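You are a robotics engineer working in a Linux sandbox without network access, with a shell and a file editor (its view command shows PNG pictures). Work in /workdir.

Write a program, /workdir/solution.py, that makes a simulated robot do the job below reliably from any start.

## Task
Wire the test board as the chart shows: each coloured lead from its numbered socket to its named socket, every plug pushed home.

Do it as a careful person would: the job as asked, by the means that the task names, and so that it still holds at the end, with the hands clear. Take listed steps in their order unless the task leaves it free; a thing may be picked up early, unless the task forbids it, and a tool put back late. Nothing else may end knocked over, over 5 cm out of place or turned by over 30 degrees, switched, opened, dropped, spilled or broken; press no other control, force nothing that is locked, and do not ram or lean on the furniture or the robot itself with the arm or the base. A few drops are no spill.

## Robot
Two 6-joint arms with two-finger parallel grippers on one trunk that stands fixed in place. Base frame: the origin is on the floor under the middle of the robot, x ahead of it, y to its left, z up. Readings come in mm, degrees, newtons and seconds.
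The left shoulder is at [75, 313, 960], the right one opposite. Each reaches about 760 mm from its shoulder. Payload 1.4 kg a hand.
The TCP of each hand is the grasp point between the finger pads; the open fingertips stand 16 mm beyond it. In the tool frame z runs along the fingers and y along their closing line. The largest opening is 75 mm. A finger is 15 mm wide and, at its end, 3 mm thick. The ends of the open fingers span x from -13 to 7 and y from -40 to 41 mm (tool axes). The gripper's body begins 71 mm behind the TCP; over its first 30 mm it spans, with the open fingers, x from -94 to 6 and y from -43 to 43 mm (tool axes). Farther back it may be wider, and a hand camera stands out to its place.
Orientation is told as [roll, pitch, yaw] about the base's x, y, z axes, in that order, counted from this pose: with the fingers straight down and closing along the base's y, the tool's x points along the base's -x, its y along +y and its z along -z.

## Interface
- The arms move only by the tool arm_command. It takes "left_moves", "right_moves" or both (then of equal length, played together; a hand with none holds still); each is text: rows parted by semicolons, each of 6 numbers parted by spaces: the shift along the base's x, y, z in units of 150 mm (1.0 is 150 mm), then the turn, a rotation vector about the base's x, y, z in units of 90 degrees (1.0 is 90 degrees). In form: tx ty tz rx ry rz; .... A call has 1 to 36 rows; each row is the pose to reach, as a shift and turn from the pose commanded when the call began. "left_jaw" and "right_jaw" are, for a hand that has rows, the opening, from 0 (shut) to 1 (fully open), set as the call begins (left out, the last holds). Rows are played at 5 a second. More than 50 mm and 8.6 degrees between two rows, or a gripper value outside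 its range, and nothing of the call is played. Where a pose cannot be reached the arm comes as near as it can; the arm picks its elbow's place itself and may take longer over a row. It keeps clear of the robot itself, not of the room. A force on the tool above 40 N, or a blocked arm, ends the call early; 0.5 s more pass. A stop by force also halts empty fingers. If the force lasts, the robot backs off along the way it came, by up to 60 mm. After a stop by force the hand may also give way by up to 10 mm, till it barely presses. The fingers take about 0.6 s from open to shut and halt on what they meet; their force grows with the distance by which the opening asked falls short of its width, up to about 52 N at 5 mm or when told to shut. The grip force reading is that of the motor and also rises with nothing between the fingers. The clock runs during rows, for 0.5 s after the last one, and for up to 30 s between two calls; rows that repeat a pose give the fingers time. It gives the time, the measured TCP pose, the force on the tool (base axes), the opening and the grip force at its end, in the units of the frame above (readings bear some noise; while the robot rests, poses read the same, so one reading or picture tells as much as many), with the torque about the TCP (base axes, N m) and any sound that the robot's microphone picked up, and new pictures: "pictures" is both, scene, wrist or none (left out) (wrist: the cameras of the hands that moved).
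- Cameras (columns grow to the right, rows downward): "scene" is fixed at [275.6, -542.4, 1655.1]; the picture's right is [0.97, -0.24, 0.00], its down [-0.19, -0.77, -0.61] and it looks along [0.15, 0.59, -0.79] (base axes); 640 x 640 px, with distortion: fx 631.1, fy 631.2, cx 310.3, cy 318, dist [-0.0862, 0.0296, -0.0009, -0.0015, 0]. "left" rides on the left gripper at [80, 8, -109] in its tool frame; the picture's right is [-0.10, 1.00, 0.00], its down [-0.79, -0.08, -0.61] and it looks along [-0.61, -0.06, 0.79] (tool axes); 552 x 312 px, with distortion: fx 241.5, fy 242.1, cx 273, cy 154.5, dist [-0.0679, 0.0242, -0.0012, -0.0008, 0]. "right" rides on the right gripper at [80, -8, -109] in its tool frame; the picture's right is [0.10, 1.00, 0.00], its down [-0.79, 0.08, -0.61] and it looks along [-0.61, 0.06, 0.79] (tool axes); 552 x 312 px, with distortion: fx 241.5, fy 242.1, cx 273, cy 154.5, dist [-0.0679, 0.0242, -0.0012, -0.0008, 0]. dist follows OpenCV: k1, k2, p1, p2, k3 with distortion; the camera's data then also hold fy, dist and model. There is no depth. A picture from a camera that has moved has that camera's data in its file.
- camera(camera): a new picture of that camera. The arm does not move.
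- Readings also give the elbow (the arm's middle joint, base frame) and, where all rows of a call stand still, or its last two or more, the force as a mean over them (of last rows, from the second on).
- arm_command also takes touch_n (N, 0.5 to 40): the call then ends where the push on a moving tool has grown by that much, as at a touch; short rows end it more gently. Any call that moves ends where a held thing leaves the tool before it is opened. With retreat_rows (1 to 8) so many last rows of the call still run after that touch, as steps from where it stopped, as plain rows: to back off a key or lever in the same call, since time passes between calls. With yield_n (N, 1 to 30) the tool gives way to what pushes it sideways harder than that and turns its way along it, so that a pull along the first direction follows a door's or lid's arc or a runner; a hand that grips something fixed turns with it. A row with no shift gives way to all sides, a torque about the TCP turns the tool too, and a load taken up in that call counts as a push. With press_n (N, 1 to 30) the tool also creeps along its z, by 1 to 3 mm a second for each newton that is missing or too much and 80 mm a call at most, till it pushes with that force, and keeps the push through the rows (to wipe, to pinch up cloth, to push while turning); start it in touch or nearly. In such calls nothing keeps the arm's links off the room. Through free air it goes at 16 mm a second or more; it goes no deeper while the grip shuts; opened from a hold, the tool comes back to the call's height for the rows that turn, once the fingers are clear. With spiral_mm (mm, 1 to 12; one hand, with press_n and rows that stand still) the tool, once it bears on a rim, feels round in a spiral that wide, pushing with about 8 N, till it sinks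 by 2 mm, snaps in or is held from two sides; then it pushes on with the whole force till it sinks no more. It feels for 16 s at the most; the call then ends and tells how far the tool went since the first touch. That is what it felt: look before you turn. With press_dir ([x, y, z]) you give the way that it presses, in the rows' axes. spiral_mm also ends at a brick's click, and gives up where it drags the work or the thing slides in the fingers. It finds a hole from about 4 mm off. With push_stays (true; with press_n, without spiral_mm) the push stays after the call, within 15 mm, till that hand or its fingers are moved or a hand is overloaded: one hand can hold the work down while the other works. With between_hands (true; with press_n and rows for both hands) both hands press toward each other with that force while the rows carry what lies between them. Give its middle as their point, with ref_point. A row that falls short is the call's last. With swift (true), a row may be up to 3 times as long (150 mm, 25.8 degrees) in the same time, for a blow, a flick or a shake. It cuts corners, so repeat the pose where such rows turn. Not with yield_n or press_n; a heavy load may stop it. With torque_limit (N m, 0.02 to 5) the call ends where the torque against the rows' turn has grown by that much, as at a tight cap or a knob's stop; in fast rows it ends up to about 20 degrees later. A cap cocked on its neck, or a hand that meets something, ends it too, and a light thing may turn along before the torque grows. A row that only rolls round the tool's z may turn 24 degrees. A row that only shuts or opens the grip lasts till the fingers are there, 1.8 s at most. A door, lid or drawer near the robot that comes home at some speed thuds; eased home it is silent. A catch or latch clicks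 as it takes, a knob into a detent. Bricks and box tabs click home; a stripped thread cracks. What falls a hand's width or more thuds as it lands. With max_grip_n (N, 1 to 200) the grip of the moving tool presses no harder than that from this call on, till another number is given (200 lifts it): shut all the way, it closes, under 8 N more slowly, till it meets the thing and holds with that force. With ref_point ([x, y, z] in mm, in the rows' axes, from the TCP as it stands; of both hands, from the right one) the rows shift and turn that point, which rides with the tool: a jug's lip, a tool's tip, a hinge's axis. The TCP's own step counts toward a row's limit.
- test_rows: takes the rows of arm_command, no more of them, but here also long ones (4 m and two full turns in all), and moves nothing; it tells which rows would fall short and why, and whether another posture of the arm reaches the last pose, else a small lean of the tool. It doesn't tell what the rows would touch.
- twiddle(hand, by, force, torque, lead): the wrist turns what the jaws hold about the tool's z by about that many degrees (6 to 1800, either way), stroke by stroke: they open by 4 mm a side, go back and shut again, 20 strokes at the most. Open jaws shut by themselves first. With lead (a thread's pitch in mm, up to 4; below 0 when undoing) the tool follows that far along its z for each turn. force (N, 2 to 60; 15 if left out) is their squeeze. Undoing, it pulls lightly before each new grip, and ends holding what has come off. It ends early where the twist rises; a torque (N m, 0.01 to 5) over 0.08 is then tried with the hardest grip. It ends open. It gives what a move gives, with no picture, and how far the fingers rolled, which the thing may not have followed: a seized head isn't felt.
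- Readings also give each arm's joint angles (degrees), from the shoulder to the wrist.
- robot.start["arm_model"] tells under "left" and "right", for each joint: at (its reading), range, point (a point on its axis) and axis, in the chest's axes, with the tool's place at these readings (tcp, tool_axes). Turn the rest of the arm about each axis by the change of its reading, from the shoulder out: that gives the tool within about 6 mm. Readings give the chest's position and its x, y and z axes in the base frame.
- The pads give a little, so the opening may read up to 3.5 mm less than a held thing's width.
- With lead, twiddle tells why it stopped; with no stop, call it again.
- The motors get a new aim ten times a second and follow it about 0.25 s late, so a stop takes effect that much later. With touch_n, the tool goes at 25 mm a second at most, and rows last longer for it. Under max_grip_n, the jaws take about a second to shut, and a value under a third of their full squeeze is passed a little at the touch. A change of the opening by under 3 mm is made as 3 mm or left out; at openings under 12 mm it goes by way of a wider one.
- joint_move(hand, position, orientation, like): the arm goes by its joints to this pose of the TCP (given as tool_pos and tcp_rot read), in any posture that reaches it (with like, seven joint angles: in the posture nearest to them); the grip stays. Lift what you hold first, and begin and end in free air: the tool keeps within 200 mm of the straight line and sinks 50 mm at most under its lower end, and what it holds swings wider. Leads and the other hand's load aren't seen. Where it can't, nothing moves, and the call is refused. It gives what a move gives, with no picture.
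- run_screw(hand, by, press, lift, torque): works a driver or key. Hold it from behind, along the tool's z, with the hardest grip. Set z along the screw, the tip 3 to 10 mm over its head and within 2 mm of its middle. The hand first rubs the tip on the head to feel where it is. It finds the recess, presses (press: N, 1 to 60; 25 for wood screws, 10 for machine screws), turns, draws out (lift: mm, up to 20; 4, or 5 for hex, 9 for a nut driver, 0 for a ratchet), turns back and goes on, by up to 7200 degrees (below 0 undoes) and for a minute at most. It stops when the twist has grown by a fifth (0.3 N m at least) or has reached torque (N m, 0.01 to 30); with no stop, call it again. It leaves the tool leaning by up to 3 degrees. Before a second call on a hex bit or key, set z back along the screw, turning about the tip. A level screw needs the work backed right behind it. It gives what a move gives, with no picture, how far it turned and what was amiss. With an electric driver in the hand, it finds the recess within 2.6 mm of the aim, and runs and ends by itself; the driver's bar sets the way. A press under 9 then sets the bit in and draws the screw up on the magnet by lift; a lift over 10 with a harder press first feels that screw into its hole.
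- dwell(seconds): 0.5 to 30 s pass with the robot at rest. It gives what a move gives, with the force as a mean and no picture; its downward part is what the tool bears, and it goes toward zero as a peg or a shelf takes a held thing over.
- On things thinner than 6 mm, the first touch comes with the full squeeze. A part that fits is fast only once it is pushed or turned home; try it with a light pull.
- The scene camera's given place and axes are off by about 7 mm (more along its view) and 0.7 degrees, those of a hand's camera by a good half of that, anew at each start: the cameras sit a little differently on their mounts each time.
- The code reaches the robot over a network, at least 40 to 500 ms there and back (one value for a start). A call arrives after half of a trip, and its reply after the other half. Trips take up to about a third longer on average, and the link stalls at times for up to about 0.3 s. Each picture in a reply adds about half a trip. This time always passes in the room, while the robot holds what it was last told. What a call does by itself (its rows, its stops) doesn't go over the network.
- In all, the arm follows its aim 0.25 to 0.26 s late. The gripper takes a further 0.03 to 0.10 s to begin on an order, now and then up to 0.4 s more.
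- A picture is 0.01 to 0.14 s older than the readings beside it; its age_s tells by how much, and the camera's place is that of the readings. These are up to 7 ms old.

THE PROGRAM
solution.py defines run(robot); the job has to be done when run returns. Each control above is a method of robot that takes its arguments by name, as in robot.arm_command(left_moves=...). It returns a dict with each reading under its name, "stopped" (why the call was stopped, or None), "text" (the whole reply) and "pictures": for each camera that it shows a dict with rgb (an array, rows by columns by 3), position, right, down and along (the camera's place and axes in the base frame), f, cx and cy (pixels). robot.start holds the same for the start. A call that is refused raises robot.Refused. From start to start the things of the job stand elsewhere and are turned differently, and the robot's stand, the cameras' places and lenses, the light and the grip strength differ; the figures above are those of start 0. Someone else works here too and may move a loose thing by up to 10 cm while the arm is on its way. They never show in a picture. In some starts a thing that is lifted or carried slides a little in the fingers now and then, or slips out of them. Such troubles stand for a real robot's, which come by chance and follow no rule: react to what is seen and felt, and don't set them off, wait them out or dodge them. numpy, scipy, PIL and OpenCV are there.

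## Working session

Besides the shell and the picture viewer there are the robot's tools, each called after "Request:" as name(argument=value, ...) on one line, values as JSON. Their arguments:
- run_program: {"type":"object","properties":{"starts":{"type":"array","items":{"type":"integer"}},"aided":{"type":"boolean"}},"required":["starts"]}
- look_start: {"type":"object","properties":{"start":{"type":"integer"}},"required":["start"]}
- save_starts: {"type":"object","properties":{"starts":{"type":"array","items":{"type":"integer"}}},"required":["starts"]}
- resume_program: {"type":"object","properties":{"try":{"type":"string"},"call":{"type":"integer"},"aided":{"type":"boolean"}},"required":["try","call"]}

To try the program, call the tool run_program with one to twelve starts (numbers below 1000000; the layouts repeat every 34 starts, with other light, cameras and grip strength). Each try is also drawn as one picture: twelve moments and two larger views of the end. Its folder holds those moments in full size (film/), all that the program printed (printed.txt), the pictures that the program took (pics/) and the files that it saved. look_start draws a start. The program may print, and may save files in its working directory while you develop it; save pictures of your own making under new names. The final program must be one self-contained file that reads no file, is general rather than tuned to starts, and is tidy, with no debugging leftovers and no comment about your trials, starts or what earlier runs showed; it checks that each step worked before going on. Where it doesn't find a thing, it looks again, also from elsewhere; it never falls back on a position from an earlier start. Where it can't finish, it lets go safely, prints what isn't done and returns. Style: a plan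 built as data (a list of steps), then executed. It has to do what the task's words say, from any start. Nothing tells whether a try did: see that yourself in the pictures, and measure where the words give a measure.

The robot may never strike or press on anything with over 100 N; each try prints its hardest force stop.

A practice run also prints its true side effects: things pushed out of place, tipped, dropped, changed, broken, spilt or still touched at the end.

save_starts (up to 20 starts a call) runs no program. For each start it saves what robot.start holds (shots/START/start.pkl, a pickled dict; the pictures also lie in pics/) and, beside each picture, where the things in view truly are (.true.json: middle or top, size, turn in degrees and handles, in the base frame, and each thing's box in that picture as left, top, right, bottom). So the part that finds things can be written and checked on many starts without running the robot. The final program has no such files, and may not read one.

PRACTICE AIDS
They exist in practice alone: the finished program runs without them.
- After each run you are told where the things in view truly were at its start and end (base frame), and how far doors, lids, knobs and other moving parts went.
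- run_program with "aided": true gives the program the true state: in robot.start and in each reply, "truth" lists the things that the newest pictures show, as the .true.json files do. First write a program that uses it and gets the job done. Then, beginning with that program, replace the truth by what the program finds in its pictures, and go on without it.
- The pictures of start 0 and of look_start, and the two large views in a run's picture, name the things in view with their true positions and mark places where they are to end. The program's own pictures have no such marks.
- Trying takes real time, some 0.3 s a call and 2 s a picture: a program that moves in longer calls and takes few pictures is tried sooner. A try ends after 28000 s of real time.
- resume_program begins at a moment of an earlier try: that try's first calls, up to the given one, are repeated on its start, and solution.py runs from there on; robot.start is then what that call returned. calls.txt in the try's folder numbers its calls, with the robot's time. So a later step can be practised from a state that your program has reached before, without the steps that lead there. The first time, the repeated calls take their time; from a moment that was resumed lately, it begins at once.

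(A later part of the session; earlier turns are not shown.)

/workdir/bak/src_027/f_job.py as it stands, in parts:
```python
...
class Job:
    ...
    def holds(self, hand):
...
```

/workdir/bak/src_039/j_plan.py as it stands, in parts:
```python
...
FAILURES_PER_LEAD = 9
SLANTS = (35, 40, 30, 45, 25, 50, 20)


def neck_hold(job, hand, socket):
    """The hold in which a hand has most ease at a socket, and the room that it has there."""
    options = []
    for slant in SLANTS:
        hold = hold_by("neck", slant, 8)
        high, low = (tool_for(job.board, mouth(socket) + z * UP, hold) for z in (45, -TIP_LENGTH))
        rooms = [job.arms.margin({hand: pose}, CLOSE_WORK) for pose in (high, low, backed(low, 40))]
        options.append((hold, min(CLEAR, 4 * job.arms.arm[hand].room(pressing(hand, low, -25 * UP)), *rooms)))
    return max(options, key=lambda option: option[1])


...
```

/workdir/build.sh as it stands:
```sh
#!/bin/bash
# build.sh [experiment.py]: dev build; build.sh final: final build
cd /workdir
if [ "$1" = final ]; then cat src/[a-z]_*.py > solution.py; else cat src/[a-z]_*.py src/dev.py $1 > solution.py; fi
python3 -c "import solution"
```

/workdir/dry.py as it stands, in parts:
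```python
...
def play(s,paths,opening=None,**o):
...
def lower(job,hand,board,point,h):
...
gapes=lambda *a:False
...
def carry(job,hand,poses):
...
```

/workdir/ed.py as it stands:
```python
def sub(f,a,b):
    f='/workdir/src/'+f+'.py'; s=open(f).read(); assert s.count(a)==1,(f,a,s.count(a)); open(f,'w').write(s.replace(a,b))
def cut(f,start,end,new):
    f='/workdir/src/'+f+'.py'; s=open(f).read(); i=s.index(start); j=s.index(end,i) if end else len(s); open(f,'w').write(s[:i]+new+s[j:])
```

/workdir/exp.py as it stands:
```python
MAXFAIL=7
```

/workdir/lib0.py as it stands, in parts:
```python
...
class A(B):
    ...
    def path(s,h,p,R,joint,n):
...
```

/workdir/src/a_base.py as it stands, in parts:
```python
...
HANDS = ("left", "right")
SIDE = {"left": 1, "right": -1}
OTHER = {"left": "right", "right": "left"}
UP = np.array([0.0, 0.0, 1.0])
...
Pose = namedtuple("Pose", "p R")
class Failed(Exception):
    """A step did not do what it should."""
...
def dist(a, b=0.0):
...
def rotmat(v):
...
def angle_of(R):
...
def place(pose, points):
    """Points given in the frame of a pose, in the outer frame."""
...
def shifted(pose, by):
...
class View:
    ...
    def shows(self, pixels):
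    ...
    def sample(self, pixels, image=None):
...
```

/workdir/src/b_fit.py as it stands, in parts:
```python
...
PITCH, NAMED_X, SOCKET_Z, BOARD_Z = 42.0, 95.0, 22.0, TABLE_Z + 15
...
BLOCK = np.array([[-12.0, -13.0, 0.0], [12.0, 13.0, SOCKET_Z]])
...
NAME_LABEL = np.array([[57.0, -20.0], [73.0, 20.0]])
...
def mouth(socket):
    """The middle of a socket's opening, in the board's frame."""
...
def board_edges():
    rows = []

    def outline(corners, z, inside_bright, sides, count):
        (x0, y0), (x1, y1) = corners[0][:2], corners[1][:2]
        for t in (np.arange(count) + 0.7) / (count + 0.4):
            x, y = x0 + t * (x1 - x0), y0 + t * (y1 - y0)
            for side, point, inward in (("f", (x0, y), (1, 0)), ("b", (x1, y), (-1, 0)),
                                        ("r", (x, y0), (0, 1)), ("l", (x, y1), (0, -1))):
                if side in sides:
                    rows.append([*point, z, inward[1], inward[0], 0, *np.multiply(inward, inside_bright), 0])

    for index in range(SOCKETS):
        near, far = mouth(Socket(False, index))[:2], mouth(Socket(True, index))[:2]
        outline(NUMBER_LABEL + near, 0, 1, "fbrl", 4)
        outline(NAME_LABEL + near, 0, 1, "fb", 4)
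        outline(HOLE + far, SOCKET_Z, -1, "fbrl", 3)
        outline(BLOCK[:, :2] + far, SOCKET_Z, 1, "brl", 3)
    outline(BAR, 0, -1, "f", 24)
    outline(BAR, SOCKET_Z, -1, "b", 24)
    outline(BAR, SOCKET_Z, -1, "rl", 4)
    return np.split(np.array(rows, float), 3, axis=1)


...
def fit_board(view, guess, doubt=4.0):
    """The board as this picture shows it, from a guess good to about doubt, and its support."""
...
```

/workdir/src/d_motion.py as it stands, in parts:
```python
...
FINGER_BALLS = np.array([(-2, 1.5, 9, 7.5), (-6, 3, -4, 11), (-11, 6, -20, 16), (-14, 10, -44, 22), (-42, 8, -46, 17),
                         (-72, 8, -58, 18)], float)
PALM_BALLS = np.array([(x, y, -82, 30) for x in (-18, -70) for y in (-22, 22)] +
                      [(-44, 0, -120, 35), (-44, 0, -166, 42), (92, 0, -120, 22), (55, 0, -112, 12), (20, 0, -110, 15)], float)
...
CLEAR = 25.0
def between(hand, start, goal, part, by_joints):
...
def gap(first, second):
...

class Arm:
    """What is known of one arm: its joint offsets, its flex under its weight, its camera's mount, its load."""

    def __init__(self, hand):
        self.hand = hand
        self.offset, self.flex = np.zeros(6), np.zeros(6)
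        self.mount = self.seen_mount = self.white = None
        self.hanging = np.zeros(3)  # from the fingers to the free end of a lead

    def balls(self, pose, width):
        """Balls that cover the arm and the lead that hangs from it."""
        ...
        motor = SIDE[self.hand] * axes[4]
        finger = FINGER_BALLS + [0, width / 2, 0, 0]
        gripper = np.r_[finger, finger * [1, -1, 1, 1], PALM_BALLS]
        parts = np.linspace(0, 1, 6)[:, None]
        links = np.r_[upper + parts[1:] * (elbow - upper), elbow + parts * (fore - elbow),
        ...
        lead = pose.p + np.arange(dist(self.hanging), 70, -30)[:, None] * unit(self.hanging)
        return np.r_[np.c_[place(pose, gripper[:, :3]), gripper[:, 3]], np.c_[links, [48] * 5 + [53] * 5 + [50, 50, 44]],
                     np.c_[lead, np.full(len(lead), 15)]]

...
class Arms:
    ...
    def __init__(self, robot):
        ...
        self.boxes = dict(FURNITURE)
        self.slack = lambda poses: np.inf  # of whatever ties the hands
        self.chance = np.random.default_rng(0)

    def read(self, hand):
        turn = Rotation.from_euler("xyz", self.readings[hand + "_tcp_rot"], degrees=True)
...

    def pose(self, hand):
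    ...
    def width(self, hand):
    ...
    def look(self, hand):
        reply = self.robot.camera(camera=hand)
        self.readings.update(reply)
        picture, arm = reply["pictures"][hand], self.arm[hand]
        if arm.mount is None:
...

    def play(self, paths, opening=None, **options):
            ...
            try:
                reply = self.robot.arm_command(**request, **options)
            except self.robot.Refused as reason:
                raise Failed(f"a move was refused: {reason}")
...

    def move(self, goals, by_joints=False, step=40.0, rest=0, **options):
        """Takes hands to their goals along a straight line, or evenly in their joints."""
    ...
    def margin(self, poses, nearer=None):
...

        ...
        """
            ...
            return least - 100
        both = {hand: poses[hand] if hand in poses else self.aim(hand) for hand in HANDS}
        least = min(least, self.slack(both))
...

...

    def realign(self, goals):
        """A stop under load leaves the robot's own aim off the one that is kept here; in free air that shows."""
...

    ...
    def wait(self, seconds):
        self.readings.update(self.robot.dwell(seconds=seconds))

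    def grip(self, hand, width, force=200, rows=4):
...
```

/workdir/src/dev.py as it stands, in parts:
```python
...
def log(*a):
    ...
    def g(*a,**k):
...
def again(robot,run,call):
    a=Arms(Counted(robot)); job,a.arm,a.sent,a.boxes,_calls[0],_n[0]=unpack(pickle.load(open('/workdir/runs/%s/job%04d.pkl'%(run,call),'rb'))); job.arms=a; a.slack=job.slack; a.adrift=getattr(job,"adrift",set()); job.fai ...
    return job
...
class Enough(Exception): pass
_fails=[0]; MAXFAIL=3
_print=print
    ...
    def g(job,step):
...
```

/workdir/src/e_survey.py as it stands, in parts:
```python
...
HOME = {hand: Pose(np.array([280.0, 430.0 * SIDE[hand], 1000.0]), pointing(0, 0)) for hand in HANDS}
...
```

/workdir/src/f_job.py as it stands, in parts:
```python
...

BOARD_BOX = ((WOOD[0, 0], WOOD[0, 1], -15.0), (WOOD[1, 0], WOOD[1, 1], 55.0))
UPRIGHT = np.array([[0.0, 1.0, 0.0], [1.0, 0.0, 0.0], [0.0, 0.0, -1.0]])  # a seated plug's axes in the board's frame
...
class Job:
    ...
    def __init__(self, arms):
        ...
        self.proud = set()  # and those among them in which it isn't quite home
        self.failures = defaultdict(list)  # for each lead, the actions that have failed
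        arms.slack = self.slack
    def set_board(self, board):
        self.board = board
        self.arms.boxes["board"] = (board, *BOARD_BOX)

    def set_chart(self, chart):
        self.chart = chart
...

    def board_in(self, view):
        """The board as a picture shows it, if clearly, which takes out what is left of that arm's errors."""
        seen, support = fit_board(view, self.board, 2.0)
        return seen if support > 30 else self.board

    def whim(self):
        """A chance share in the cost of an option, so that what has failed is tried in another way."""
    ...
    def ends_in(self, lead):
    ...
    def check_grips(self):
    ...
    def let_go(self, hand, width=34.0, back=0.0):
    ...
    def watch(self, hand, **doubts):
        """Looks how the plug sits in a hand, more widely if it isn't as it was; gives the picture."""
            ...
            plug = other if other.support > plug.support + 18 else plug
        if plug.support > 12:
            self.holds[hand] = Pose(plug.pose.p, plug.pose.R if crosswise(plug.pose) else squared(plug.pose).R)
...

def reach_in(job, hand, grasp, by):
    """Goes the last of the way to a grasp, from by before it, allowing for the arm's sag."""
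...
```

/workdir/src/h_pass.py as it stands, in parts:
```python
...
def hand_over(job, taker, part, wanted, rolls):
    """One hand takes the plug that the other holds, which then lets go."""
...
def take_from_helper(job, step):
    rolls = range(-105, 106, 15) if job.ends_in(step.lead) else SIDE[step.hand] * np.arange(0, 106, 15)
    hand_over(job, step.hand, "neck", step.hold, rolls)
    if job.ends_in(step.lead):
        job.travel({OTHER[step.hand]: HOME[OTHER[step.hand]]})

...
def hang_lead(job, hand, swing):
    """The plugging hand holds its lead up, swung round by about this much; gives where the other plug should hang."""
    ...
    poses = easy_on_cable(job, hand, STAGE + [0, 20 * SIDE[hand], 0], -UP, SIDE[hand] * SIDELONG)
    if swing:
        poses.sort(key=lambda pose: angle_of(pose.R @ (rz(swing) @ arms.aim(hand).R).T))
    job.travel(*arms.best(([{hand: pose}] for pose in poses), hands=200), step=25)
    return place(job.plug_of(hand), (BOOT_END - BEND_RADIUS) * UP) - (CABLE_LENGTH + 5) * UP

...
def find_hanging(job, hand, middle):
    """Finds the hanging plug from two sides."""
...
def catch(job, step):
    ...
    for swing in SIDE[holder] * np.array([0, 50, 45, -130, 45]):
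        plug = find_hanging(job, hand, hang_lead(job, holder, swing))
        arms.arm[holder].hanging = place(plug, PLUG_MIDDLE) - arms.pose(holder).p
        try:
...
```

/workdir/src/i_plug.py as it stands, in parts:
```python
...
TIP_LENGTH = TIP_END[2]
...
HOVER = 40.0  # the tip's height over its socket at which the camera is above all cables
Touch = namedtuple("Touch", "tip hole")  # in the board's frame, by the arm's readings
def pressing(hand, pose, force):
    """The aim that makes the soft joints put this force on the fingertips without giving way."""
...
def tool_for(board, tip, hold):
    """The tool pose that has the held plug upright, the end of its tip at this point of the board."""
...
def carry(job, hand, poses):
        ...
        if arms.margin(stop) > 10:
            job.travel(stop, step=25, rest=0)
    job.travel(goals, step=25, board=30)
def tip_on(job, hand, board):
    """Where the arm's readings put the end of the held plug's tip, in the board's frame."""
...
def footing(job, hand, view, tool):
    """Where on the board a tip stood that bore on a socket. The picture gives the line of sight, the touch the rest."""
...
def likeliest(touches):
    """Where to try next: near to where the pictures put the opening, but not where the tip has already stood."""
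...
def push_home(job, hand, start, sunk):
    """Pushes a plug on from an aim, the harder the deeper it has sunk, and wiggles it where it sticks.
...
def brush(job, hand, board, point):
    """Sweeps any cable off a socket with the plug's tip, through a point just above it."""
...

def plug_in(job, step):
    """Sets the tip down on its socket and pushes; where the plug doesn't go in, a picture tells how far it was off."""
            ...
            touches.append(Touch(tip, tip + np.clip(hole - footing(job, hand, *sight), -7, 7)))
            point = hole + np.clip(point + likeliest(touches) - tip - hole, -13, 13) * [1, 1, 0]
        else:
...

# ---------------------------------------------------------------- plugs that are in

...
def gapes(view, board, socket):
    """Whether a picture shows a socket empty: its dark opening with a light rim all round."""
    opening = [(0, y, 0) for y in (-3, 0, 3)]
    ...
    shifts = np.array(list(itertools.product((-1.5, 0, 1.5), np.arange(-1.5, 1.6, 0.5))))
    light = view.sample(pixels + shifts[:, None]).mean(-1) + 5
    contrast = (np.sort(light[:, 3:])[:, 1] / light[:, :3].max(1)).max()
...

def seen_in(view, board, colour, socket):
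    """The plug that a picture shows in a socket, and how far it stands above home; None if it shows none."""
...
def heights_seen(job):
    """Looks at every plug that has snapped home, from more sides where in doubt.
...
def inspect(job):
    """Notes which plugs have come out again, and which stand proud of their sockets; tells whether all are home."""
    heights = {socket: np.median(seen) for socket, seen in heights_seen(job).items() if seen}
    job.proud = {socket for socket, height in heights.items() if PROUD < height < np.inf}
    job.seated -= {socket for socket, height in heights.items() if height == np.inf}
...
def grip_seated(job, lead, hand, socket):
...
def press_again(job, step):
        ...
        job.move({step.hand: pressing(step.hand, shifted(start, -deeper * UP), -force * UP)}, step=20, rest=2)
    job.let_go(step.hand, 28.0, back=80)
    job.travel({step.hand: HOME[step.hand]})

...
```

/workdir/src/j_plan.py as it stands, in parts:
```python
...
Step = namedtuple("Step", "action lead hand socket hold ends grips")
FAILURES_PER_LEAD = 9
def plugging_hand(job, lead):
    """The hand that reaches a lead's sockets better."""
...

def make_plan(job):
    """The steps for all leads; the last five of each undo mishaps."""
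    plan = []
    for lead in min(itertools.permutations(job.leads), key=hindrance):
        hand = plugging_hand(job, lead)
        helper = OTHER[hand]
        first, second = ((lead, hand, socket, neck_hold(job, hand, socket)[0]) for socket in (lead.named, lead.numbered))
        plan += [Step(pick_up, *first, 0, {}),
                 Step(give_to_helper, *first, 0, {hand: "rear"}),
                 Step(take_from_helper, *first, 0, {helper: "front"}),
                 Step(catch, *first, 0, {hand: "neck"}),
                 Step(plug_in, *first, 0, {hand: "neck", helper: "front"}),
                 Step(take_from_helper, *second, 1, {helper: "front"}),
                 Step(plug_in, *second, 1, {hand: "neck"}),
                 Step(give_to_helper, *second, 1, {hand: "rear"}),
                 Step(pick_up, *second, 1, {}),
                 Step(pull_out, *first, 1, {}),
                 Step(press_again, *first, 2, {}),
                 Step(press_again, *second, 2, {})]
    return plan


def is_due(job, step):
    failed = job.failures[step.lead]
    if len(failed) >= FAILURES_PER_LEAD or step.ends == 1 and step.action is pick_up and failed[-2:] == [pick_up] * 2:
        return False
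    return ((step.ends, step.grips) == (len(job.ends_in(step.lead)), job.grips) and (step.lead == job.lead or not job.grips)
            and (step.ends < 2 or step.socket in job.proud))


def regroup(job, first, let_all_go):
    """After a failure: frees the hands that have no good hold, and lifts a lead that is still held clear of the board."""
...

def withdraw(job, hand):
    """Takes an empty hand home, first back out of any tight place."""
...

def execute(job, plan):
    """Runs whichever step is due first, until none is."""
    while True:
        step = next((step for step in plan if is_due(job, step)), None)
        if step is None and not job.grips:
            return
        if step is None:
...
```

```bash
cd /workdir; cat > e1.py <<'E'
import sys; sys.path.insert(0,'/workdir')
from ed import *
# board edges
sub('b_fit','''        outline(NAME_LABEL + near, 0, 1, "fb", 4)
''','''        outline(NAME_LABEL + near, 0, 1, "fb", 4)
        outline(NAME_LABEL + near, 0, 1, "rl", 2)
''')
sub('b_fit','''        outline(BLOCK[:, :2] + far, SOCKET_Z, 1, "brl", 3)
''','''        outline(BLOCK[:, :2] + far, SOCKET_Z, 1, "brl", 3)
        rows += [[*far + BLOCK[0, :2] * [1, side], z, *UP, 1, side, 0] for side in (1, -1) for z in (4.5, 11, 17.5)]
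''')
cut('f_job','    def board_in(self, view):','    def whim(self):','''    def board_in(self, view):
        """The board as a picture shows it, which takes out what is left of that arm's errors."""
        return fit_board(view, self.board, 2.0)[0]

''')
sub('f_job','''BOARD_BOX = (''','''CABLES_BOX = ((-70.0, -200.0, 0.0), (160.0, 200.0, 190.0))  # where the loops of the leads that are in may stand
BOARD_BOX = (''')
sub('f_job','''        self.arms.boxes["board"] = (board, *BOARD_BOX)
''','''        self.arms.boxes["board"] = (board, *BOARD_BOX)
        self.arms.cables = (board, *CABLES_BOX)
''')
sub('f_job','''        if plug.support > 12:''','''        if plug.support > 20:''')
sub('f_job','''        self.failures = defaultdict(list)''','''        self.failures = defaultdict(list)''')
# motion
sub('d_motion','''class Arm:
''','''def box_gap(box, balls):
    frame, low, high = box
    local = (balls[:, :3] - frame.p) @ frame.R
    return (dist(local, np.clip(local, low, high)) - balls[:, 3]).min()


def gripper_balls(pose, width):
    finger = FINGER_BALLS + [0, width / 2, 0, 0]
    balls = np.r_[finger, finger * [1, -1, 1, 1], PALM_BALLS]
    return np.c_[place(pose, balls[:, :3]), balls[:, 3]]


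class Arm:
''')
sub('d_motion','''        finger = FINGER_BALLS + [0, width / 2, 0, 0]
        gripper = np.r_[finger, finger * [1, -1, 1, 1], PALM_BALLS]
        parts''','''        parts''')
sub('d_motion','''        return np.r_[np.c_[place(pose, gripper[:, :3]), gripper[:, 3]], np.c_[links,''','''        return np.r_[gripper_balls(pose, width), np.c_[links,''')
sub('d_motion','''        self.slack = lambda poses: np.inf  # of whatever ties the hands
''','''        self.cables = None  # a box in which a hand that goes sideways may catch on cables
        self.slack = lambda poses: np.inf  # of whatever ties the hands
        self.popped = False  # whether a plug may have come out
''')
sub('d_motion','''    def read(self, hand):''','''    def note(self, reply):
        self.readings.update(reply)
        self.popped |= "pop" in reply["text"]
        return reply

    def read(self, hand):''')
sub('d_motion','''        reply = self.robot.camera(camera=hand)
        self.readings.update(reply)
        picture, arm = reply["pictures"][hand], self.arm[hand]''','''        picture, arm = self.note(self.robot.camera(camera=hand))["pictures"][hand], self.arm[hand]''')
sub('d_motion','''                reply = self.robot.arm_command(**request, **options)
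''','''                reply = self.note(self.robot.arm_command(**request, **options))
''')
sub('d_motion','''            self.readings.update(reply)
            short''','''            short''')
sub('d_motion','''self.readings.update(self.robot.dwell(seconds=seconds))''','''self.note(self.robot.dwell(seconds=seconds))''')
cut('d_motion','        both = {hand: poses[hand]','    def realign(self','''        both = self.both(poses)
        balls = {hand: self.arm[hand].balls(both[hand], self.width(hand)) for hand in HANDS}
        moved = np.concatenate([balls[hand] for hand in poses])
        return min(least, self.slack(both), gap(*balls.values()) + nearer.get("hands", 0),
                   *(box_gap(box, moved) + nearer.get(name, 0) for name, box in self.boxes.items()))

    def both(self, poses):
        return {hand: poses[hand] if hand in poses else self.aim(hand) for hand in HANDS}

    def cable_gap(self, poses):
        if not self.cables:
            return np.inf
        return min(box_gap(self.cables, gripper_balls(pose, self.width(hand))) for hand, pose in poses.items())

    def over_cables(self, poses, margin):
        """These poses, raised until the grippers are clear of the cables, or as far as there is room and slack."""
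        room, slack = min(margin(poses), 10) - 1, min(self.slack(self.both(poses)), 45) - 1
        while self.cable_gap(poses) < 0:
            raised = {hand: shifted(pose, 15 * UP) for hand, pose in poses.items()}
            if margin(raised) < room or self.slack(self.both(raised)) < slack:
                break
            poses = raised
        return poses

    def route(self, start, goals, margin):
        """The legs of a way that keeps a margin, each as poses and whether to go by the joints; none if there is no way."""
        def way(first, last):
            """Whether the straight way (False) or that by joints (True) is free; None if neither is."""
            length = max(dist(first[h].p, last[h].p) + 3 * angle_of(first[h].R @ last[h].R.T) for h in goals)
            parts = sorted(np.linspace(0, 1, int(length / 25) + 3), key=lambda part: abs(part - 0.5))
            for by_joints in (False, True):
                if all(margin({h: between(h, first[h], last[h], part, by_joints) for h in goals}) > need for part in parts):
                    return by_joints
            return None

        def detours():
            yield []
            for rise in (60, 120, 200):
                yield [{hand: shifted(poses[hand], rise * UP) for hand in goals} for poses in (start, goals)]
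            for size in np.linspace(0.2, 2.0, 600):
                yield [{hand: Pose(middle.p + size * self.chance.normal([0, 30 * SIDE[hand], 20], 60),
                                   rotmat(self.chance.normal(0, 0.2 * size, 3)) @ middle.R)
                        for hand in goals for middle in [between(hand, start[hand], goals[hand], part, True)]}
                       for part in np.sort(self.chance.random(self.chance.integers(1, 3)))]

        need = min(CLEAR, margin(start) - 4, margin(goals) - 4)
        for stops in detours():
            legs = list(zip([start] + stops, stops + [goals]))
            if all(margin(stop) > need for stop in stops) and all(way(*leg) is not None for leg in legs):
                return [(leg[1], way(*leg)) for leg in legs]
        return []

    def travel(self, goals, step=40.0, rest=2, **nearer):
        """Takes hands to their goals round all obstacles; among the cables they go straight up and down, if they can."""
        def margin(poses):
            return self.margin(poses, nearer)

        def wary(poses):
            return min(margin(poses), self.cable_gap(poses) + CLEAR + depth)

        if margin(goals) < 0:
            raise Failed("a pose is out of reach")
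        start = {hand: self.aim(hand) for hand in goals}
        first, last = self.over_cables(start, margin), self.over_cables(goals, margin)
        depth = -min(self.cable_gap(first), self.cable_gap(last), 0)
        legs = self.route(first, last, wary)
        if legs:
            legs = [(first, False)] * (first is not start) + legs + [(goals, False)] * (last is not goals)
        legs = legs or self.route(start, goals, margin)
        if not legs:
            raise Failed("no free way was found")
        if not all(self.move(poses, by_joints, step, rest * (poses is goals)) for poses, by_joints in legs):
            raise Failed("an arm was stopped on its way")
        self.realign(goals)

''')
# withdraw moves to the job's part
import re
s=open('/workdir/src/j_plan.py').read(); a=s.index('def withdraw('); b=s.index('def execute(')
w=s[a:b]; open('/workdir/src/j_plan.py','w').write(s[:a]+s[b:])
sub('f_job','def reach_in(',w+'def reach_in(')
sub('h_pass','''        plug = find_hanging(job, hand, hang_lead(job, holder, swing))
''','''        if swing:
            withdraw(job, hand)
        plug = find_hanging(job, hand, hang_lead(job, holder, swing))
''')
sub('h_pass','''    hand_over(job, step.hand, "neck", step.hold, rolls)
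''','''    hand_over(job, step.hand, "neck", step.hold, rolls)
    job.watch(step.hand, across=1.0, along=3.0, slant=3.0)
''')
# plugging
sub('i_plug','''SLANTS = (35, 40, 30, 45, 25, 50, 20)
''','''SLANTS = {False: (35, 40, 30, 45, 25, 50, 20), True: (25, 30, 35, 40, 20, 45, 50)}  # for numbered and named sockets
''')
sub('i_plug','for slant in SLANTS:','for slant in SLANTS[socket.named]:')
cut('i_plug','def plug_in(job, step):','# ---------------------------------------------------------------- plugs that are in','''def release(job, hand):
    """Lets go of a plug that is in; the aim that pressed on it comes back to the hand while the fingers open."""
    aim, here = job.arms.aim(hand), job.arms.pose(hand)
    job.arms.play({hand: [between(hand, aim, here, part, False) for part in (0.4, 0.4, 0.7, 1.0)]}, opening={hand: 28.0})
    job.let_go(hand, 28.0, back=55)


def check_seated(job, view, board):
    """Minds any socket that has lost its plug, as far as a picture shows; fails if it is one of the lead in work."""
    for socket in [socket for socket in job.seated if gapes(view, board, socket)]:
        job.arms.popped = True
        if socket in job.ends_in(job.lead):
            job.seated.discard(socket)
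            raise Failed("its first plug has come out again")


def plug_in(job, step):
    """Sets the tip down on its socket and pushes; where the plug doesn't go in, a picture tells how far it was off."""
    hand, socket = step.hand, step.socket
    arms, hole, board = job.arms, mouth(socket), None
    carry(job, hand, [tool_for(job.board, hole + z * UP, job.holds[hand]) for z in (HOVER, -TIP_LENGTH)])
    arms.grip(hand, 0.0)
    touches, first = [], hole - [1.5 if socket.named else 3.0, 0, 0]
    for _ in range(4):
        view, height = job.watch(hand, across=1.0, along=3.0, slant=3.0), 0.0
        seen = job.board_in(view)
        check_seated(job, view, seen)
        if not touches:
            board, point = seen, first
        for _ in range(4):
            height, light = lower(job, hand, board, point, height + 5)
            tip, sight = tip_on(job, hand, board), (arms.look(hand), arms.pose(hand))
            top = np.median([touch.tip for touch in touches] or [tip], 0)[2]
            sunk = push_home(job, hand, light, max(top - tip[2], 0))
            if sunk is None:
                job.seated.add(socket)
                return release(job, hand)
            if sunk > 7:
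                touches = []
                break
            touches.append(Touch(tip, tip + np.clip(hole - footing(job, hand, *sight), -7, 7)))
            point = hole + np.clip(point + likeliest(touches) - tip - hole, [-10, -8, 0], [8, 8, 0])
        else:
            brush(job, hand, board, point + (height + 6) * UP)
        job.move({hand: shifted(arms.aim(hand), 20 * UP)}, step=8)
        job.move({hand: tool_for(board, hole + HOVER * UP, job.holds[hand])}, step=12, rest=2)
    raise Failed("its plug did not go home")


''')
cut('i_plug','    light = view.sample(pixels + shifts','def seen_in(','''    shades = view.sample(pixels + shifts[:, None]) + 5
    dark, light = shades[:, :3].max((1, 2)), shades[:, 3:].min(-1) if socket.named else shades[:, 3:].max(-1)
    return view.shows(pixels).all() and (np.sort(light)[:, 1] / dark).max() > 1.5


''')
sub('i_plug','its dark opening with a light rim all round','its black opening with the white or blue rim all round')
sub('i_plug','''    heights = {socket: np.median(seen) for socket, seen in heights_seen(job).items() if seen}
''','''    heights = {socket: sorted(seen)[(len(seen) - 1) // 2] for socket, seen in heights_seen(job).items() if seen}
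    job.arms.popped = False
''')
sub('i_plug','''    job.let_go(step.hand, 28.0, back=80)
''','''    release(job, step.hand)
''')
# plan
cut('j_plan','def make_plan(job):','def regroup(','''def make_plan(job):
    """The steps for all leads. Those after a lead's seventh undo mishaps."""
    plan = []
    for lead in min(itertools.permutations(job.leads), key=hindrance):
        hand = plugging_hand(job, lead)
        helper = OTHER[hand]
        first, second = ((lead, hand, socket, neck_hold(job, hand, socket)[0]) for socket in (lead.named, lead.numbered))
        plan += [Step(pick_up, *first, 0, {}),
                 Step(give_to_helper, *first, 0, {hand: "rear"}),
                 Step(take_from_helper, *first, 0, {helper: "front"}),
                 Step(catch, *first, 0, {hand: "neck"}),
                 Step(plug_in, *first, 0, {hand: "neck", helper: "front"})]
        for end in (second, first):
            plan += [Step(take_from_helper, *end, 1, {helper: "front"}),
                     Step(plug_in, *end, 1, {hand: "neck"}),
                     Step(give_to_helper, *end, 1, {hand: "rear"}),
                     Step(pick_up, *end, 1, {}),
                     Step(pull_out, *end, 1, {}),
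                     Step(press_again, *end, 2, {})]
    return plan


def is_due(job, step):
    failed = job.failures[step.lead]
    if len(failed) >= FAILURES_PER_LEAD or step.ends == 1 and step.action is pick_up and failed[-2:] == [pick_up] * 2:
        return False
    return ((step.ends, step.grips) == (len(job.ends_in(step.lead)), job.grips) and (step.lead == job.lead or not job.grips)
            and (step.socket not in job.seated or step.socket in job.proud and step.ends == 2))


''')
sub('j_plan','''    while True:
        step = next(''','''    while True:
        if job.arms.popped and not job.grips:
            inspect(job)
        step = next(''')
sub('dev','job.proud=getattr(job,"proud",set())','job.proud=getattr(job,"proud",set()); job.set_board(job.board); a.popped=POPPED')
sub('dev','_fails=[0]; MAXFAIL=3','_fails=[0]; MAXFAIL=3; POPPED=False')
E
python3 e1.py && ./build.sh exp.py; cat dry.py
```

```text
# kinematic dry run of the mid-air and plugging steps on all boards
exec(open('T.py').read())
import traceback
B=np.load('boards.npy'); J0=job_of('028_start0',88)
G=globals()
def read(s,h): return s.sent[h] if hasattr(s,'sent') else HOME[h]
Arms.read=read
V=os.environ.get('V'); NOTE=[]
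def play(s,paths,opening=None,**o):
    job=JOB[0]
    if not SP: CALLS[0]=0
    CALLS[0]+=1
    if len(job.holds)==2:
        for i in range(len(next(iter(paths.values())))): SP.append(dist(*[job.boot(h,paths[h][i] if h in paths else s.aim(h)) for h in HANDS]))
    for h,p in paths.items():
        if min(s.arm[h].room(x) for x in p)<0: raise Failed('row out of reach %s %s'%(h,joints(h,p[-1])[0]))
        s.sent[h]=s.arm[h].command(p[-1])
        if opening and h in opening: s.readings[h+'_gripper_width']=opening[h] or 15.2
        if V and not opening: print('   ',sys._getframe(2).f_code.co_name,h[0],p[-1].p,rpy(p[-1].R),'q',joints(h,p[-1])[0].round())
    s.readings['text']='snap pop'; s.t+=len(p)/5+.8
    return True
Arms.play=play; Arms.look=lambda s,h:None; Arms.settle=lambda s,h,g,*a:s.move({h:g})
Job.watch=lambda s,h,**k:None; Job.board_in=lambda s,v:s.board
def take(job,hand,part,plug):
    hold=compose(inverse(job.arms.pose(hand)),plug); job.arms.grip(hand,0); job.grips[hand]=part; job.holds[hand]=hold
    if part=='front' and SHOW: NOTE.append('%s%d'%('x' if crosswise(hold) else '=',slant_of(hold)))
    return True
Job.take=take; SHOW=os.environ.get('SHOW')
G['plug_near']=lambda v,g,*a:Plug(g,50)
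def still_plug(job,hand,middle,half):
    job.P=plug_at(middle+rng.normal(0,10,3),unit(-UP+rng.normal(0,.15,3)),rz(rng.uniform(0,180))[:,0]); return job,Plug(job.P,50)
hanging_plug=lambda v,*a:Plug(job.P,50)
plug_from=lambda v,p:job.P
def lower(job,hand,board,point,h):
    job.move({hand:tool_for(board,point-3*UP,job.holds[hand])}); return 0,job.arms.pose(hand)
gapes=lambda *a:False
_carry=carry
def carry(job,hand,poses):
    SP.clear(); _carry(job,hand,poses)
    if SHOW and len(job.holds)==2: NOTE.append('[sp%d-%d n%d B%s]'%(min(SP),max(SP),CALLS[0],(job.arms.aim(OTHER[hand]).p-job.arms.aim(hand).p).round().astype(int)))
SP=[];CALLS=[0];JOB=[None]
_meeting=meeting
def meeting(job,taker,wanted,rolls):
    r=_meeting(job,taker,wanted,rolls)
    if SHOW and job.ends_in(job.lead):
        q=joints(taker,r[taker])[0]; NOTE.append('(%d r%d z%d m%d)'%(bend(wanted,r[taker],-UP),q[5],r[taker].p[2],job.arms.margin(r,dict(hands=30))))
    return r
rng=np.random.default_rng(int(os.environ.get('SEED',1)))
def setup(k):
    a=Arms(Fake({'left_gripper_width':30,'right_gripper_width':30,'left_contact_force':[0,0,0],'right_contact_force':[0,0,0]})); a.t=0
    for h in HANDS: a.arm[h].offset=rng.normal(0,1,6)*[.5,.5,.5,3,3,3]; a.sent[h]=a.arm[h].command(HOME[h])
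    job=Job(a); job.set_board(Pose(np.r_[B[k][:2]+[-6,7],755],np.eye(3))); job.set_chart(Pose(place(job.board,[235,0,-15]),ry(30))); job.leads=J0.leads
    return job
def flipped(h,a): return compose(h,Pose(np.zeros(3),rz(a)))
if __name__=='__main__':
  for k in [int(a) for a in sys.argv[1:]]:
    out=[]; t0=time.process_time(); job=JOB[0]=setup(k); a=job.arms; plan=make_plan(job)
    for n in range(0,96,12)[:int(os.environ.get('N',8))]:
        steps=plan[n:n+12]; h=steps[0].hand; o=OTHER[h]; job.lead=steps[0].lead; job.grips={}; job.holds={}; NOTE.clear()
        for x in HANDS: a.sent[x]=a.arm[x].command(HOME[x]); a.arm[x].hanging=np.zeros(3)
        rear=rng.random()<.5; g=h if rear else o; sl=rng.choice([-60,-65,-65,-75,-85,90,100,110]+[-50,120,136]*rear)
        job.grips[g]='rear' if rear else 'front'; job.holds[g]=flipped(hold_by(job.grips[g],sl,4.5),180*(sl>0)+90*(rng.random()<.1)); a.readings[g+'_gripper_width']=15
        a.sent[g]=a.arm[g].command(easy_on_cable(job,g,np.array([400,300*SIDE[g],1260.]),-UP)[0]); a.arm[g].hanging=-LEAD_LENGTH*UP
        name='%s%s%d/%d'%(job.lead.colour[:2],h[0].upper(),slant_of(steps[4].hold).round(),slant_of(steps[6].hold).round())
        try:
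            for s in steps[2-rear:7]:
                if V: print(s.action.__name__)
                s.action(job,s)
            a.travel(HOME); out.append(name+''.join(NOTE))
        except Failed as e: out.append('\n  %s FAIL %s sl %s %s %s\n'%(name,e,sl,NOTE,[x.name for x in traceback.extract_tb(e.__traceback__)[1:]]))
    print(k,B[k][:2],' '.join(out),'%.0fs'%(time.process_time()-t0),flush=True)
```

```bash
cd /workdir; cat > e2.py <<'E'
import sys; sys.path.insert(0,'/workdir')
from ed import *
sub('i_plug','[1.5 if socket.named else 3.0, 0, 0]','[1.5 if socket.named else 5.0, 0, 0]')
sub('i_plug','np.clip(point + likeliest(touches) - tip - hole, [-10, -8, 0], [8, 8, 0])','np.clip(point + likeliest(touches) - tip - hole, -13, 13) * [1, 1, 0]')
E
python3 e2.py; sed -i 's/range(0,96,12)/range(0,136,17)/; s/plan\[n:n+12\]/plan[n:n+17]/' dry.py; (python3 dry.py 0 4 19 > d1.txt 2>&1 &  python3 dry.py 6 14 30 > d2.txt 2>&1; wait); cat d1.txt d2.txt; V=1 N=1 python3 dry.py 0 | cut -c1-110 | awk '/plug_in/{on=1} on' | head -60
```

```text
0 [484.  52.] orL25/35 grL25/35 puL35/35 brR25/35 yeR25/35 reL25/35 blL25/35 whR40/35 28s
4 [340. 176.] orL25/20 grL25/20 puL25/20 brL25/20 yeL25/20 reL25/20 blL25/20 whL25/20 34s
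19 [370.  72.] orL25/25 grL25/25 puL25/25 brR25/25 yeR25/25 reL25/25 blL25/25 whL25/25 29s
6 [470.  32.] orL25/35 grL25/35 puR25/35 brR25/35 yeR25/35 reL25/35 blL25/35 whR30/35 34s
14 [484. 170.] orL25/35 grL25/35 puL25/35 brL25/35 yeL25/35 reL25/35 blL25/35 whL25/35 35s
30 [378.  90.] orL25/35 grL25/35 puL25/35 brR25/35 yeR25/35 reL25/35 blL25/35 whL25/35 29s
plug_in
    move r [ 395.9   24.2 1027.8] [ 32.5 -83.   18.2] q [ 40.  -1. 135. -38.  79.   3.]
    <genexpr> l [ 455.8   56.  1232.9] [ 106.4  -22.2 -141.4] q [ 32. -10. 122. -37.  77. -63.]
    <genexpr> r [443.3 -44.1 969.1] [-29.8 -60.8  82.4] q [ 30.   4. 126. -14.  72. -24.]
    <genexpr> l [ 455.8   56.  1202.9] [ 106.4  -22.2 -141.4] q [ 32.  -9. 127. -44.  77. -63.]
    <genexpr> r [443.3 -44.1 939.1] [-29.8 -60.8  82.4] q [ 30.   8. 130. -21.  72. -24.]
    <genexpr> l [ 455.8   56.  1232.9] [ 106.4  -22.2 -141.4] q [ 32. -10. 122. -37.  77. -63.]
    <genexpr> r [443.3 -44.1 969.1] [-29.8 -60.8  82.4] q [ 30.   4. 126. -14.  72. -24.]
    <genexpr> l [ 491.6   92.  1130.7] [  81.7  -49.7 -104.5] q [ 33.  -5. 117. -17. 102. -39.]
    <genexpr> r [ 500.8 -147.7  975.8] [-35.4 -34.4  90.2] q [ 18.   9. 107.  17.  75. -54.]
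    <genexpr> l [ 491.6   92.  1085.7] [  81.7  -49.7 -104.5] q [ 33.  -2. 125. -27. 102. -39.]
    <genexpr> r [ 500.8 -147.7  930.8] [-35.4 -34.4  90.2] q [ 18.  12. 114.   7.  75. -54.]
    <genexpr> l [ 491.6   92.  1130.7] [  81.7  -49.7 -104.5] q [ 33.  -5. 117. -17. 102. -39.]
    <genexpr> r [ 500.8 -147.7  975.8] [-35.4 -34.4  90.2] q [ 18.   9. 107.  17.  75. -54.]
    <genexpr> l [527.3 128.  968.6] [ 27.5 -51.3 -39.5] q [ 27.  16. 106.   4. 107.  -8.]
    <genexpr> r [ 552.9 -162.7  980. ] [-36.6  -7.9  94.2] q [ 22.  24.  86.  33.  94. -71.]
    <genexpr> l [563.1 164.  896.4] [  0. -25.  -0.] q [16. 46. 60. 50. 97. 15.]
    <genexpr> r [593.6 -75.5 995.2] [-36.   18.7  97.8] q [ 35.  57.  32.  64. 120. -77.]
    <genexpr> l [563.1 164.  851.4] [  0. -25.   0.] q [16. 47. 68. 41. 97. 15.]
    <genexpr> r [593.6 -75.5 950.2] [-36.   18.7  97.8] q [ 35.  53.  48.  51. 120. -77.]
    move l [561.6 164.  808.4] [  0. -25.   0.] q [16. 50. 73. 33. 97. 15.]
    move l [549.3 166.7 798.1] [  0.6 -22.1  -0.4] q [16. 51. 74. 34. 96. 15.]
    move l [549.3 166.7 798.1] [  0.6 -22.1  -0.4] q [16. 51. 74. 34. 96. 15.]
    let_go l [528.6 166.3 849.1] [  0.6 -22.1  -0.4] q [17. 42. 77. 40. 97. 15.]
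take_from_helper
    <genexpr> l [528.6 166.3 969.1] [  0.6 -22.1  -0.4] q [17. 41. 52. 66. 97. 15.]
    <genexpr> l [ 280.  430. 1000.] [-0.  0. -0.] q [-26.   5.  95.  80.  90. -26.]
    <genexpr> r [593.6 -75.5 965.2] [-36.   18.7  97.8] q [ 35.  53.  44.  54. 120. -77.]
    <genexpr> r [ 517.1   68.5 1036. ] [-57.  -24.1  96.6] q [ 48.  33.  72.  18. 113. -48.]
    <genexpr> r [ 517.1   68.5 1036. ] [-57.  -24.1  96.6] q [ 48.  33.  72.  18. 113. -48.]
    <genexpr> l [ 485.9  169.4 1033.7] [-101.9  -59.5   35.2] q [ -5.  22. 124. -74.  21.  46.]
    move l [ 504.8  128.8 1038.4] [-101.9  -59.5   35.2] q [  1.  24. 119. -67.  27.  42.]
    move l [ 515.3  106.3 1041. ] [-101.9  -59.5   35.2] q [  4.  25. 116. -63.  30.  41.]
    <lambda> l [ 515.3  106.3 1041. ] [-101.9  -59.5   35.2] q [  4.  25. 116. -63.  30.  41.]
    let_go r [ 460.6   46.3 1070.8] [-57.  -24.1  96.6] q [ 52.  20.  83.  21. 116. -46.]
    <genexpr> r [ 280. -430. 1000.] [ 0.  0. -0.] q [-26.   5.  95.  80.  90. -26.]
plug_in
    <genexpr> l [470.3  80.  960. ] [ -0. -35.  -0.] q [ 32.  23.  84.  42. 108.  27.]
    <genexpr> l [470.3  80.  855. ] [  0. -35.  -0.] q [ 32.  29. 100.  20. 108.  27.]
    move l [465.3  80.  812. ] [  0. -35.  -0.] q [ 32.  33. 105.  11. 108.  28.]
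    move l [450.9  86.1 800.5] [  1.5 -31.5  -1.3] q [ 32.  34. 106.  13. 107.  28.]
    move l [450.9  86.1 800.5] [  1.5 -31.5  -1.3] q [ 32.  34. 106.  13. 107.  28.]
    let_go l [422.2  85.3 847.3] [  1.5 -31.5  -1.3] q [ 35.  24. 109.  21. 108.  30.]
    <genexpr> l [422.2  85.3 862.3] [  1.5 -31.5  -1.3] q [ 35.  23. 107.  24. 108.  30.]
    <genexpr> r [ 280. -430. 1015.] [ 0.  0. -0.] q [-26.   5.  91.  84.  90. -26.]
    <genexpr> l [ 280.  430. 1000.] [-0.  0.  0.] q [-26.   5.  95.  80.  90. -26.]
    <genexpr> r [ 280. -430. 1000.] [0. 0. 0.] q [-26.   5.  95.  80.  90. -26.]
0 [484.  52.] orL25/35 6s
```

```bash
cd /workdir; cat > e2.py <<'E'
import sys; sys.path.insert(0,'/workdir')
from ed import *
sub('i_plug','job.travel(stop, step=25, rest=0)','job.travel(arms.over_cables(stop, arms.margin), step=25, rest=0)')
E
python3 e2.py; cat > exp.py <<'E'
import os
MAXFAIL=7
K=int(os.getcwd().split('start')[-1])%4 if 'start' in os.getcwd() else -1
_done=set()
def once(*k):
    if k in _done: return False
    _done.add(k); log('INJECT',*k); return True
def drop(job,hand):
    a=job.arms; a.grip(hand,30); a.grip(hand,0); job.check_grips()
def after(name,g):
    f=globals()[name]
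    def h(job,hand,*a):
        r=f(job,hand,*a); g(job,hand); return r
    globals()[name]=h
def on_carry(job,hand):
    c=job.lead.colour
    if K==0 and c=='purple' and job.ends_in(job.lead) and once('tether'): drop(job,hand)
    if K==3 and c=='blue' and len(job.grips)==2 and once('helper'): drop(job,OTHER[hand])
after('carry',on_carry)
after('hang_lead',lambda job,hand: K==1 and job.lead.colour=='green' and once('hang') and drop(job,hand))
after('hoist',lambda job,hand: K==3 and job.lead.colour=='brown' and once('hoist') and drop(job,hand))
def on_release(job,hand):
    if K==2 and job.lead.colour=='red' and len(job.ends_in(job.lead))==2 and once('pull'):
        a=job.arms; a.travel({hand:HOME[hand]}); lead=[l for l in job.leads if l.colour=='purple'][0]; job.lead=lead; hand=plugging_hand(job,lead)
        grip_seated(job,lead,hand,lead.named); job.grips={}; job.holds={}; start=a.pose(hand)
        for higher,force in zip(np.arange(2,22,2),np.arange(3,33,3)):
            job.move({hand:pressing(hand,shifted(start,higher*UP),force*UP)},step=15,rest=2)
            if "pop" in a.readings["text"]: break
        job.move({hand:shifted(start,[-25,0,40])},step=20); job.let_go(hand,34,back=55); a.travel({hand:HOME[hand]}); a.popped=True
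after('release',on_release)
E
./build.sh exp.py; N=2 python3 dry.py 0
```

```text
0 [484.  52.] orL25/35 grL25/35 8s
```

Request:
run_program(starts=[2040,2045,2050,2055])

```text
start 2040: the program ran to its end; ended at 2163 s after 1052 calls; force stops 0; side effects: none; picture: runs/044_start2040/film.png
truly, at the start (base frame, mm): red lead middle [463.0, -318.0, 744.0]; red plug middle [450.0, -218.0, 749.0], turned -4.0 degrees; red plug middle [492.0, -220.0, 747.0], turned -6.0 degrees; green lead middle [576.0, 424.0, 745.0]; green plug middle [532.0, 328.0, 747.0], turned 164.0 degrees; green plug middle [572.0, 329.0, 747.0], turned 162.0 degrees; blue lead middle [646.0, -258.0, 743.0]; blue plug middle [618.0, -162.0, 747.0], turned 4.0 degrees; blue plug middle [660.0, -159.0, 747.0], turned 5.0 degrees; orange lead middle [344.0, 314.0, 743.0]; orange plug middle [349.0, 213.0, 747.0], turned -165.0 degrees; orange plug middle [389.0, 224.0, 747.0], turned -165.0 degrees; purple lead middle [598.0, 425.0, 744.0]; purple plug middle [642.0, 331.0, 747.0], turned -147.0 degrees; purple plug middle [671.0, 360.0, 747.0], turned -147.0 degrees; brown lead middle [572.0, -289.0, 743.0]
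truly, at the end (base frame, mm): red lead middle [463.0, -318.0, 744.0]; red plug middle [450.0, -218.0, 749.0], turned -4.0 degrees; red plug middle [492.0, -220.0, 747.0], turned -6.0 degrees; green lead middle [568.0, 147.0, 803.0]; green plug middle [574.0, 207.0, 788.0], turned 90.0 degrees; green plug middle [479.0, 165.0, 788.0], turned 89.0 degrees; blue lead middle [646.0, -258.0, 743.0]; blue plug middle [618.0, -162.0, 747.0], turned 4.0 degrees; blue plug middle [660.0, -159.0, 747.0], turned 5.0 degrees; orange lead middle [530.0, 91.0, 792.0]; orange plug middle [478.0, 81.0, 788.0], turned 89.0 degrees; orange plug middle [574.0, 165.0, 788.0], turned 89.0 degrees; purple lead middle [483.0, 310.0, 754.0]; purple plug middle [418.0, 306.0, 747.0], turned 138.0 degrees; purple plug middle [553.0, 340.0, 751.0], turned -24.0 degrees; brown lead middle [572.0, -289.0, 743.0]

start 2045: the program ran to its end; ended at 1458 s after 621 calls; force stops 0; side effects: none; picture: runs/044_start2045/film.png
truly, at the start (base frame, mm): red lead middle [335.0, -179.0, 743.0]; red plug middle [284.0, -95.0, 747.0], turned -18.0 degrees; red plug middle [324.0, -108.0, 747.0], turned -18.0 degrees; green lead middle [546.0, 408.0, 744.0]; green plug middle [494.0, 322.0, 747.0], turned 162.0 degrees; green plug middle [533.0, 308.0, 747.0], turned 163.0 degrees; blue lead middle [641.0, -255.0, 743.0]; blue plug middle [616.0, -158.0, 747.0], turned 3.0 degrees; blue plug middle [658.0, -156.0, 747.0], turned 3.0 degrees; orange lead middle [345.0, 353.0, 743.0]; orange plug middle [298.0, 264.0, 747.0], turned 164.0 degrees; orange plug middle [339.0, 253.0, 747.0], turned 164.0 degrees; purple lead middle [606.0, 420.0, 743.0]; purple plug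 middle [571.0, 323.0, 747.0], turned 172.0 degrees; purple plug middle [613.0, 320.0, 747.0], turned 174.0 degrees; brown lead middle [500.0, -263.0, 743.0]
truly, at the end (base frame, mm): red lead middle [335.0, -178.0, 743.0]; red plug middle [284.0, -95.0, 747.0], turned -18.0 degrees; red plug middle [313.0, -107.0, 747.0], turned -8.0 degrees; green lead middle [501.0, 152.0, 834.0]; green plug middle [429.0, 166.0, 788.0], turned 90.0 degrees; green plug middle [524.0, 207.0, 788.0], turned 89.0 degrees; blue plug middle [616.0, -158.0, 747.0], turned 3.0 degrees; blue plug middle [658.0, -156.0, 747.0], turned 3.0 degrees; orange lead middle [500.0, 87.0, 807.0]; orange plug middle [524.0, 165.0, 788.0], turned 90.0 degrees; orange plug middle [429.0, 81.0, 788.0], turned 90.0 degrees; purple lead middle [407.0, 178.0, 782.0]; purple plug middle [406.0, 258.0, 756.0], turned 29.0 degrees; purple plug middle [454.0, 264.0, 755.0], turned -19.0 degrees; brown lead middle [500.0, -263.0, 743.0]; brown plug middle [481.0, -164.0, 747.0], turned -1.0 degrees

start 2050: the program ran to its end; ended at 2496 s after 1507 calls; force stops 0; side effects: none; picture: runs/044_start2050/film.png
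truly, at the start (base frame, mm): red lead middle [469.0, -367.0, 744.0]; red plug middle [437.0, -272.0, 747.0], turned 7.0 degrees; red plug middle [479.0, -266.0, 747.0], turned 6.0 degrees; green lead middle [528.0, 369.0, 743.0]; green plug middle [580.0, 283.0, 747.0], turned -161.0 degrees; blue lead middle [639.0, -333.0, 743.0]; blue plug middle [626.0, -233.0, 747.0], turned -4.0 degrees; blue plug middle [668.0, -237.0, 747.0], turned -4.0 degrees; orange lead middle [339.0, 379.0, 743.0]; orange plug middle [335.0, 278.0, 747.0], turned -170.0 degrees; orange plug middle [377.0, 285.0, 747.0], turned -170.0 degrees; purple lead middle [661.0, 382.0, 743.0]; purple plug middle [627.0, 287.0, 747.0], turned 172.0 degrees; purple plug middle [668.0, 281.0, 747.0], turned 172.0 degrees; brown lead middle [518.0, -321.0, 743.0]; brown plug middle [531.0, -221.0, 747.0], turned -19.0 degrees
truly, at the end (base frame, mm): red lead middle [571.0, 131.0, 819.0]; red plug middle [479.0, 157.0, 788.0], turned -88.0 degrees; red plug middle [574.0, 73.0, 788.0], turned -91.0 degrees; green lead middle [553.0, 98.0, 794.0]; green plug middle [478.0, 115.0, 788.0], turned 90.0 degrees; green plug middle [574.0, 157.0, 788.0], turned 90.0 degrees; blue lead middle [556.0, 70.0, 807.0]; blue plug middle [479.0, 73.0, 788.0], turned -90.0 degrees; blue plug middle [574.0, 31.0, 788.0], turned -89.0 degrees; orange lead middle [518.0, 90.0, 812.0]; orange plug middle [478.0, 31.0, 788.0], turned 90.0 degrees; orange plug middle [574.0, 115.0, 788.0], turned 90.0 degrees; purple lead middle [494.0, -30.0, 798.0]; purple plug middle [574.0, -53.0, 788.0], turned -89.0 degrees; purple plug middle [479.0, -11.0, 788.0], turned 91.0 degrees; brown lead middle [534.0, -68.0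, 787.0]

start 2055: the program ran to its end; ended at 2166 s after 1191 calls; force stops 0; side effects: none; picture: runs/044_start2055/film.png
truly, at the start (base frame, mm): red lead middle [331.0, -244.0, 743.0]; red plug middle [287.0, -153.0, 747.0], turned 14.0 degrees; red plug middle [327.0, -143.0, 747.0], turned 14.0 degrees; green lead middle [478.0, 330.0, 745.0]; green plug middle [480.0, 231.0, 747.0], turned -168.0 degrees; green plug middle [521.0, 237.0, 747.0], turned -166.0 degrees; blue lead middle [593.0, -301.0, 743.0]; blue plug middle [611.0, -202.0, 747.0], turned -22.0 degrees; blue plug middle [650.0, -218.0, 747.0], turned -22.0 degrees; orange lead middle [337.0, 315.0, 743.0]; orange plug middle [286.0, 229.0, 747.0], turned 161.0 degrees; orange plug middle [325.0, 215.0, 747.0], turned 161.0 degrees; purple lead middle [579.0, 384.0, 743.0]; purple plug middle [594.0, 284.0, 747.0], turned -159.0 degrees; purple plug middle [633.0, 299.0, 747.0], turned -159.0 degrees; brown lead middle [487.0, -374.0, 743.0]
truly, at the end (base frame, mm): red lead middle [331.0, -244.0, 743.0]; red plug middle [287.0, -153.0, 747.0], turned 14.0 degrees; red plug middle [327.0, -143.0, 747.0], turned 13.0 degrees; green lead middle [452.0, 120.0, 798.0]; green plug middle [429.0, 115.0, 788.0], turned 90.0 degrees; green plug middle [524.0, 158.0, 788.0], turned 89.0 degrees; blue lead middle [593.0, -301.0, 743.0]; blue plug middle [611.0, -202.0, 747.0], turned -22.0 degrees; blue plug middle [650.0, -218.0, 747.0], turned -22.0 degrees; orange lead middle [524.0, 42.0, 811.0]; orange plug middle [524.0, 116.0, 788.0], turned 89.0 degrees; orange plug middle [429.0, 31.0, 788.0], turned 89.0 degrees; purple lead middle [442.0, -37.0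, 798.0]; purple plug middle [524.0, -53.0, 788.0], turned -89.0 degrees; purple plug middle [429.0, -11.0, 788.0], turned -88.0 degrees; brown lead middle [444.0, -162.0, 770.0]
```

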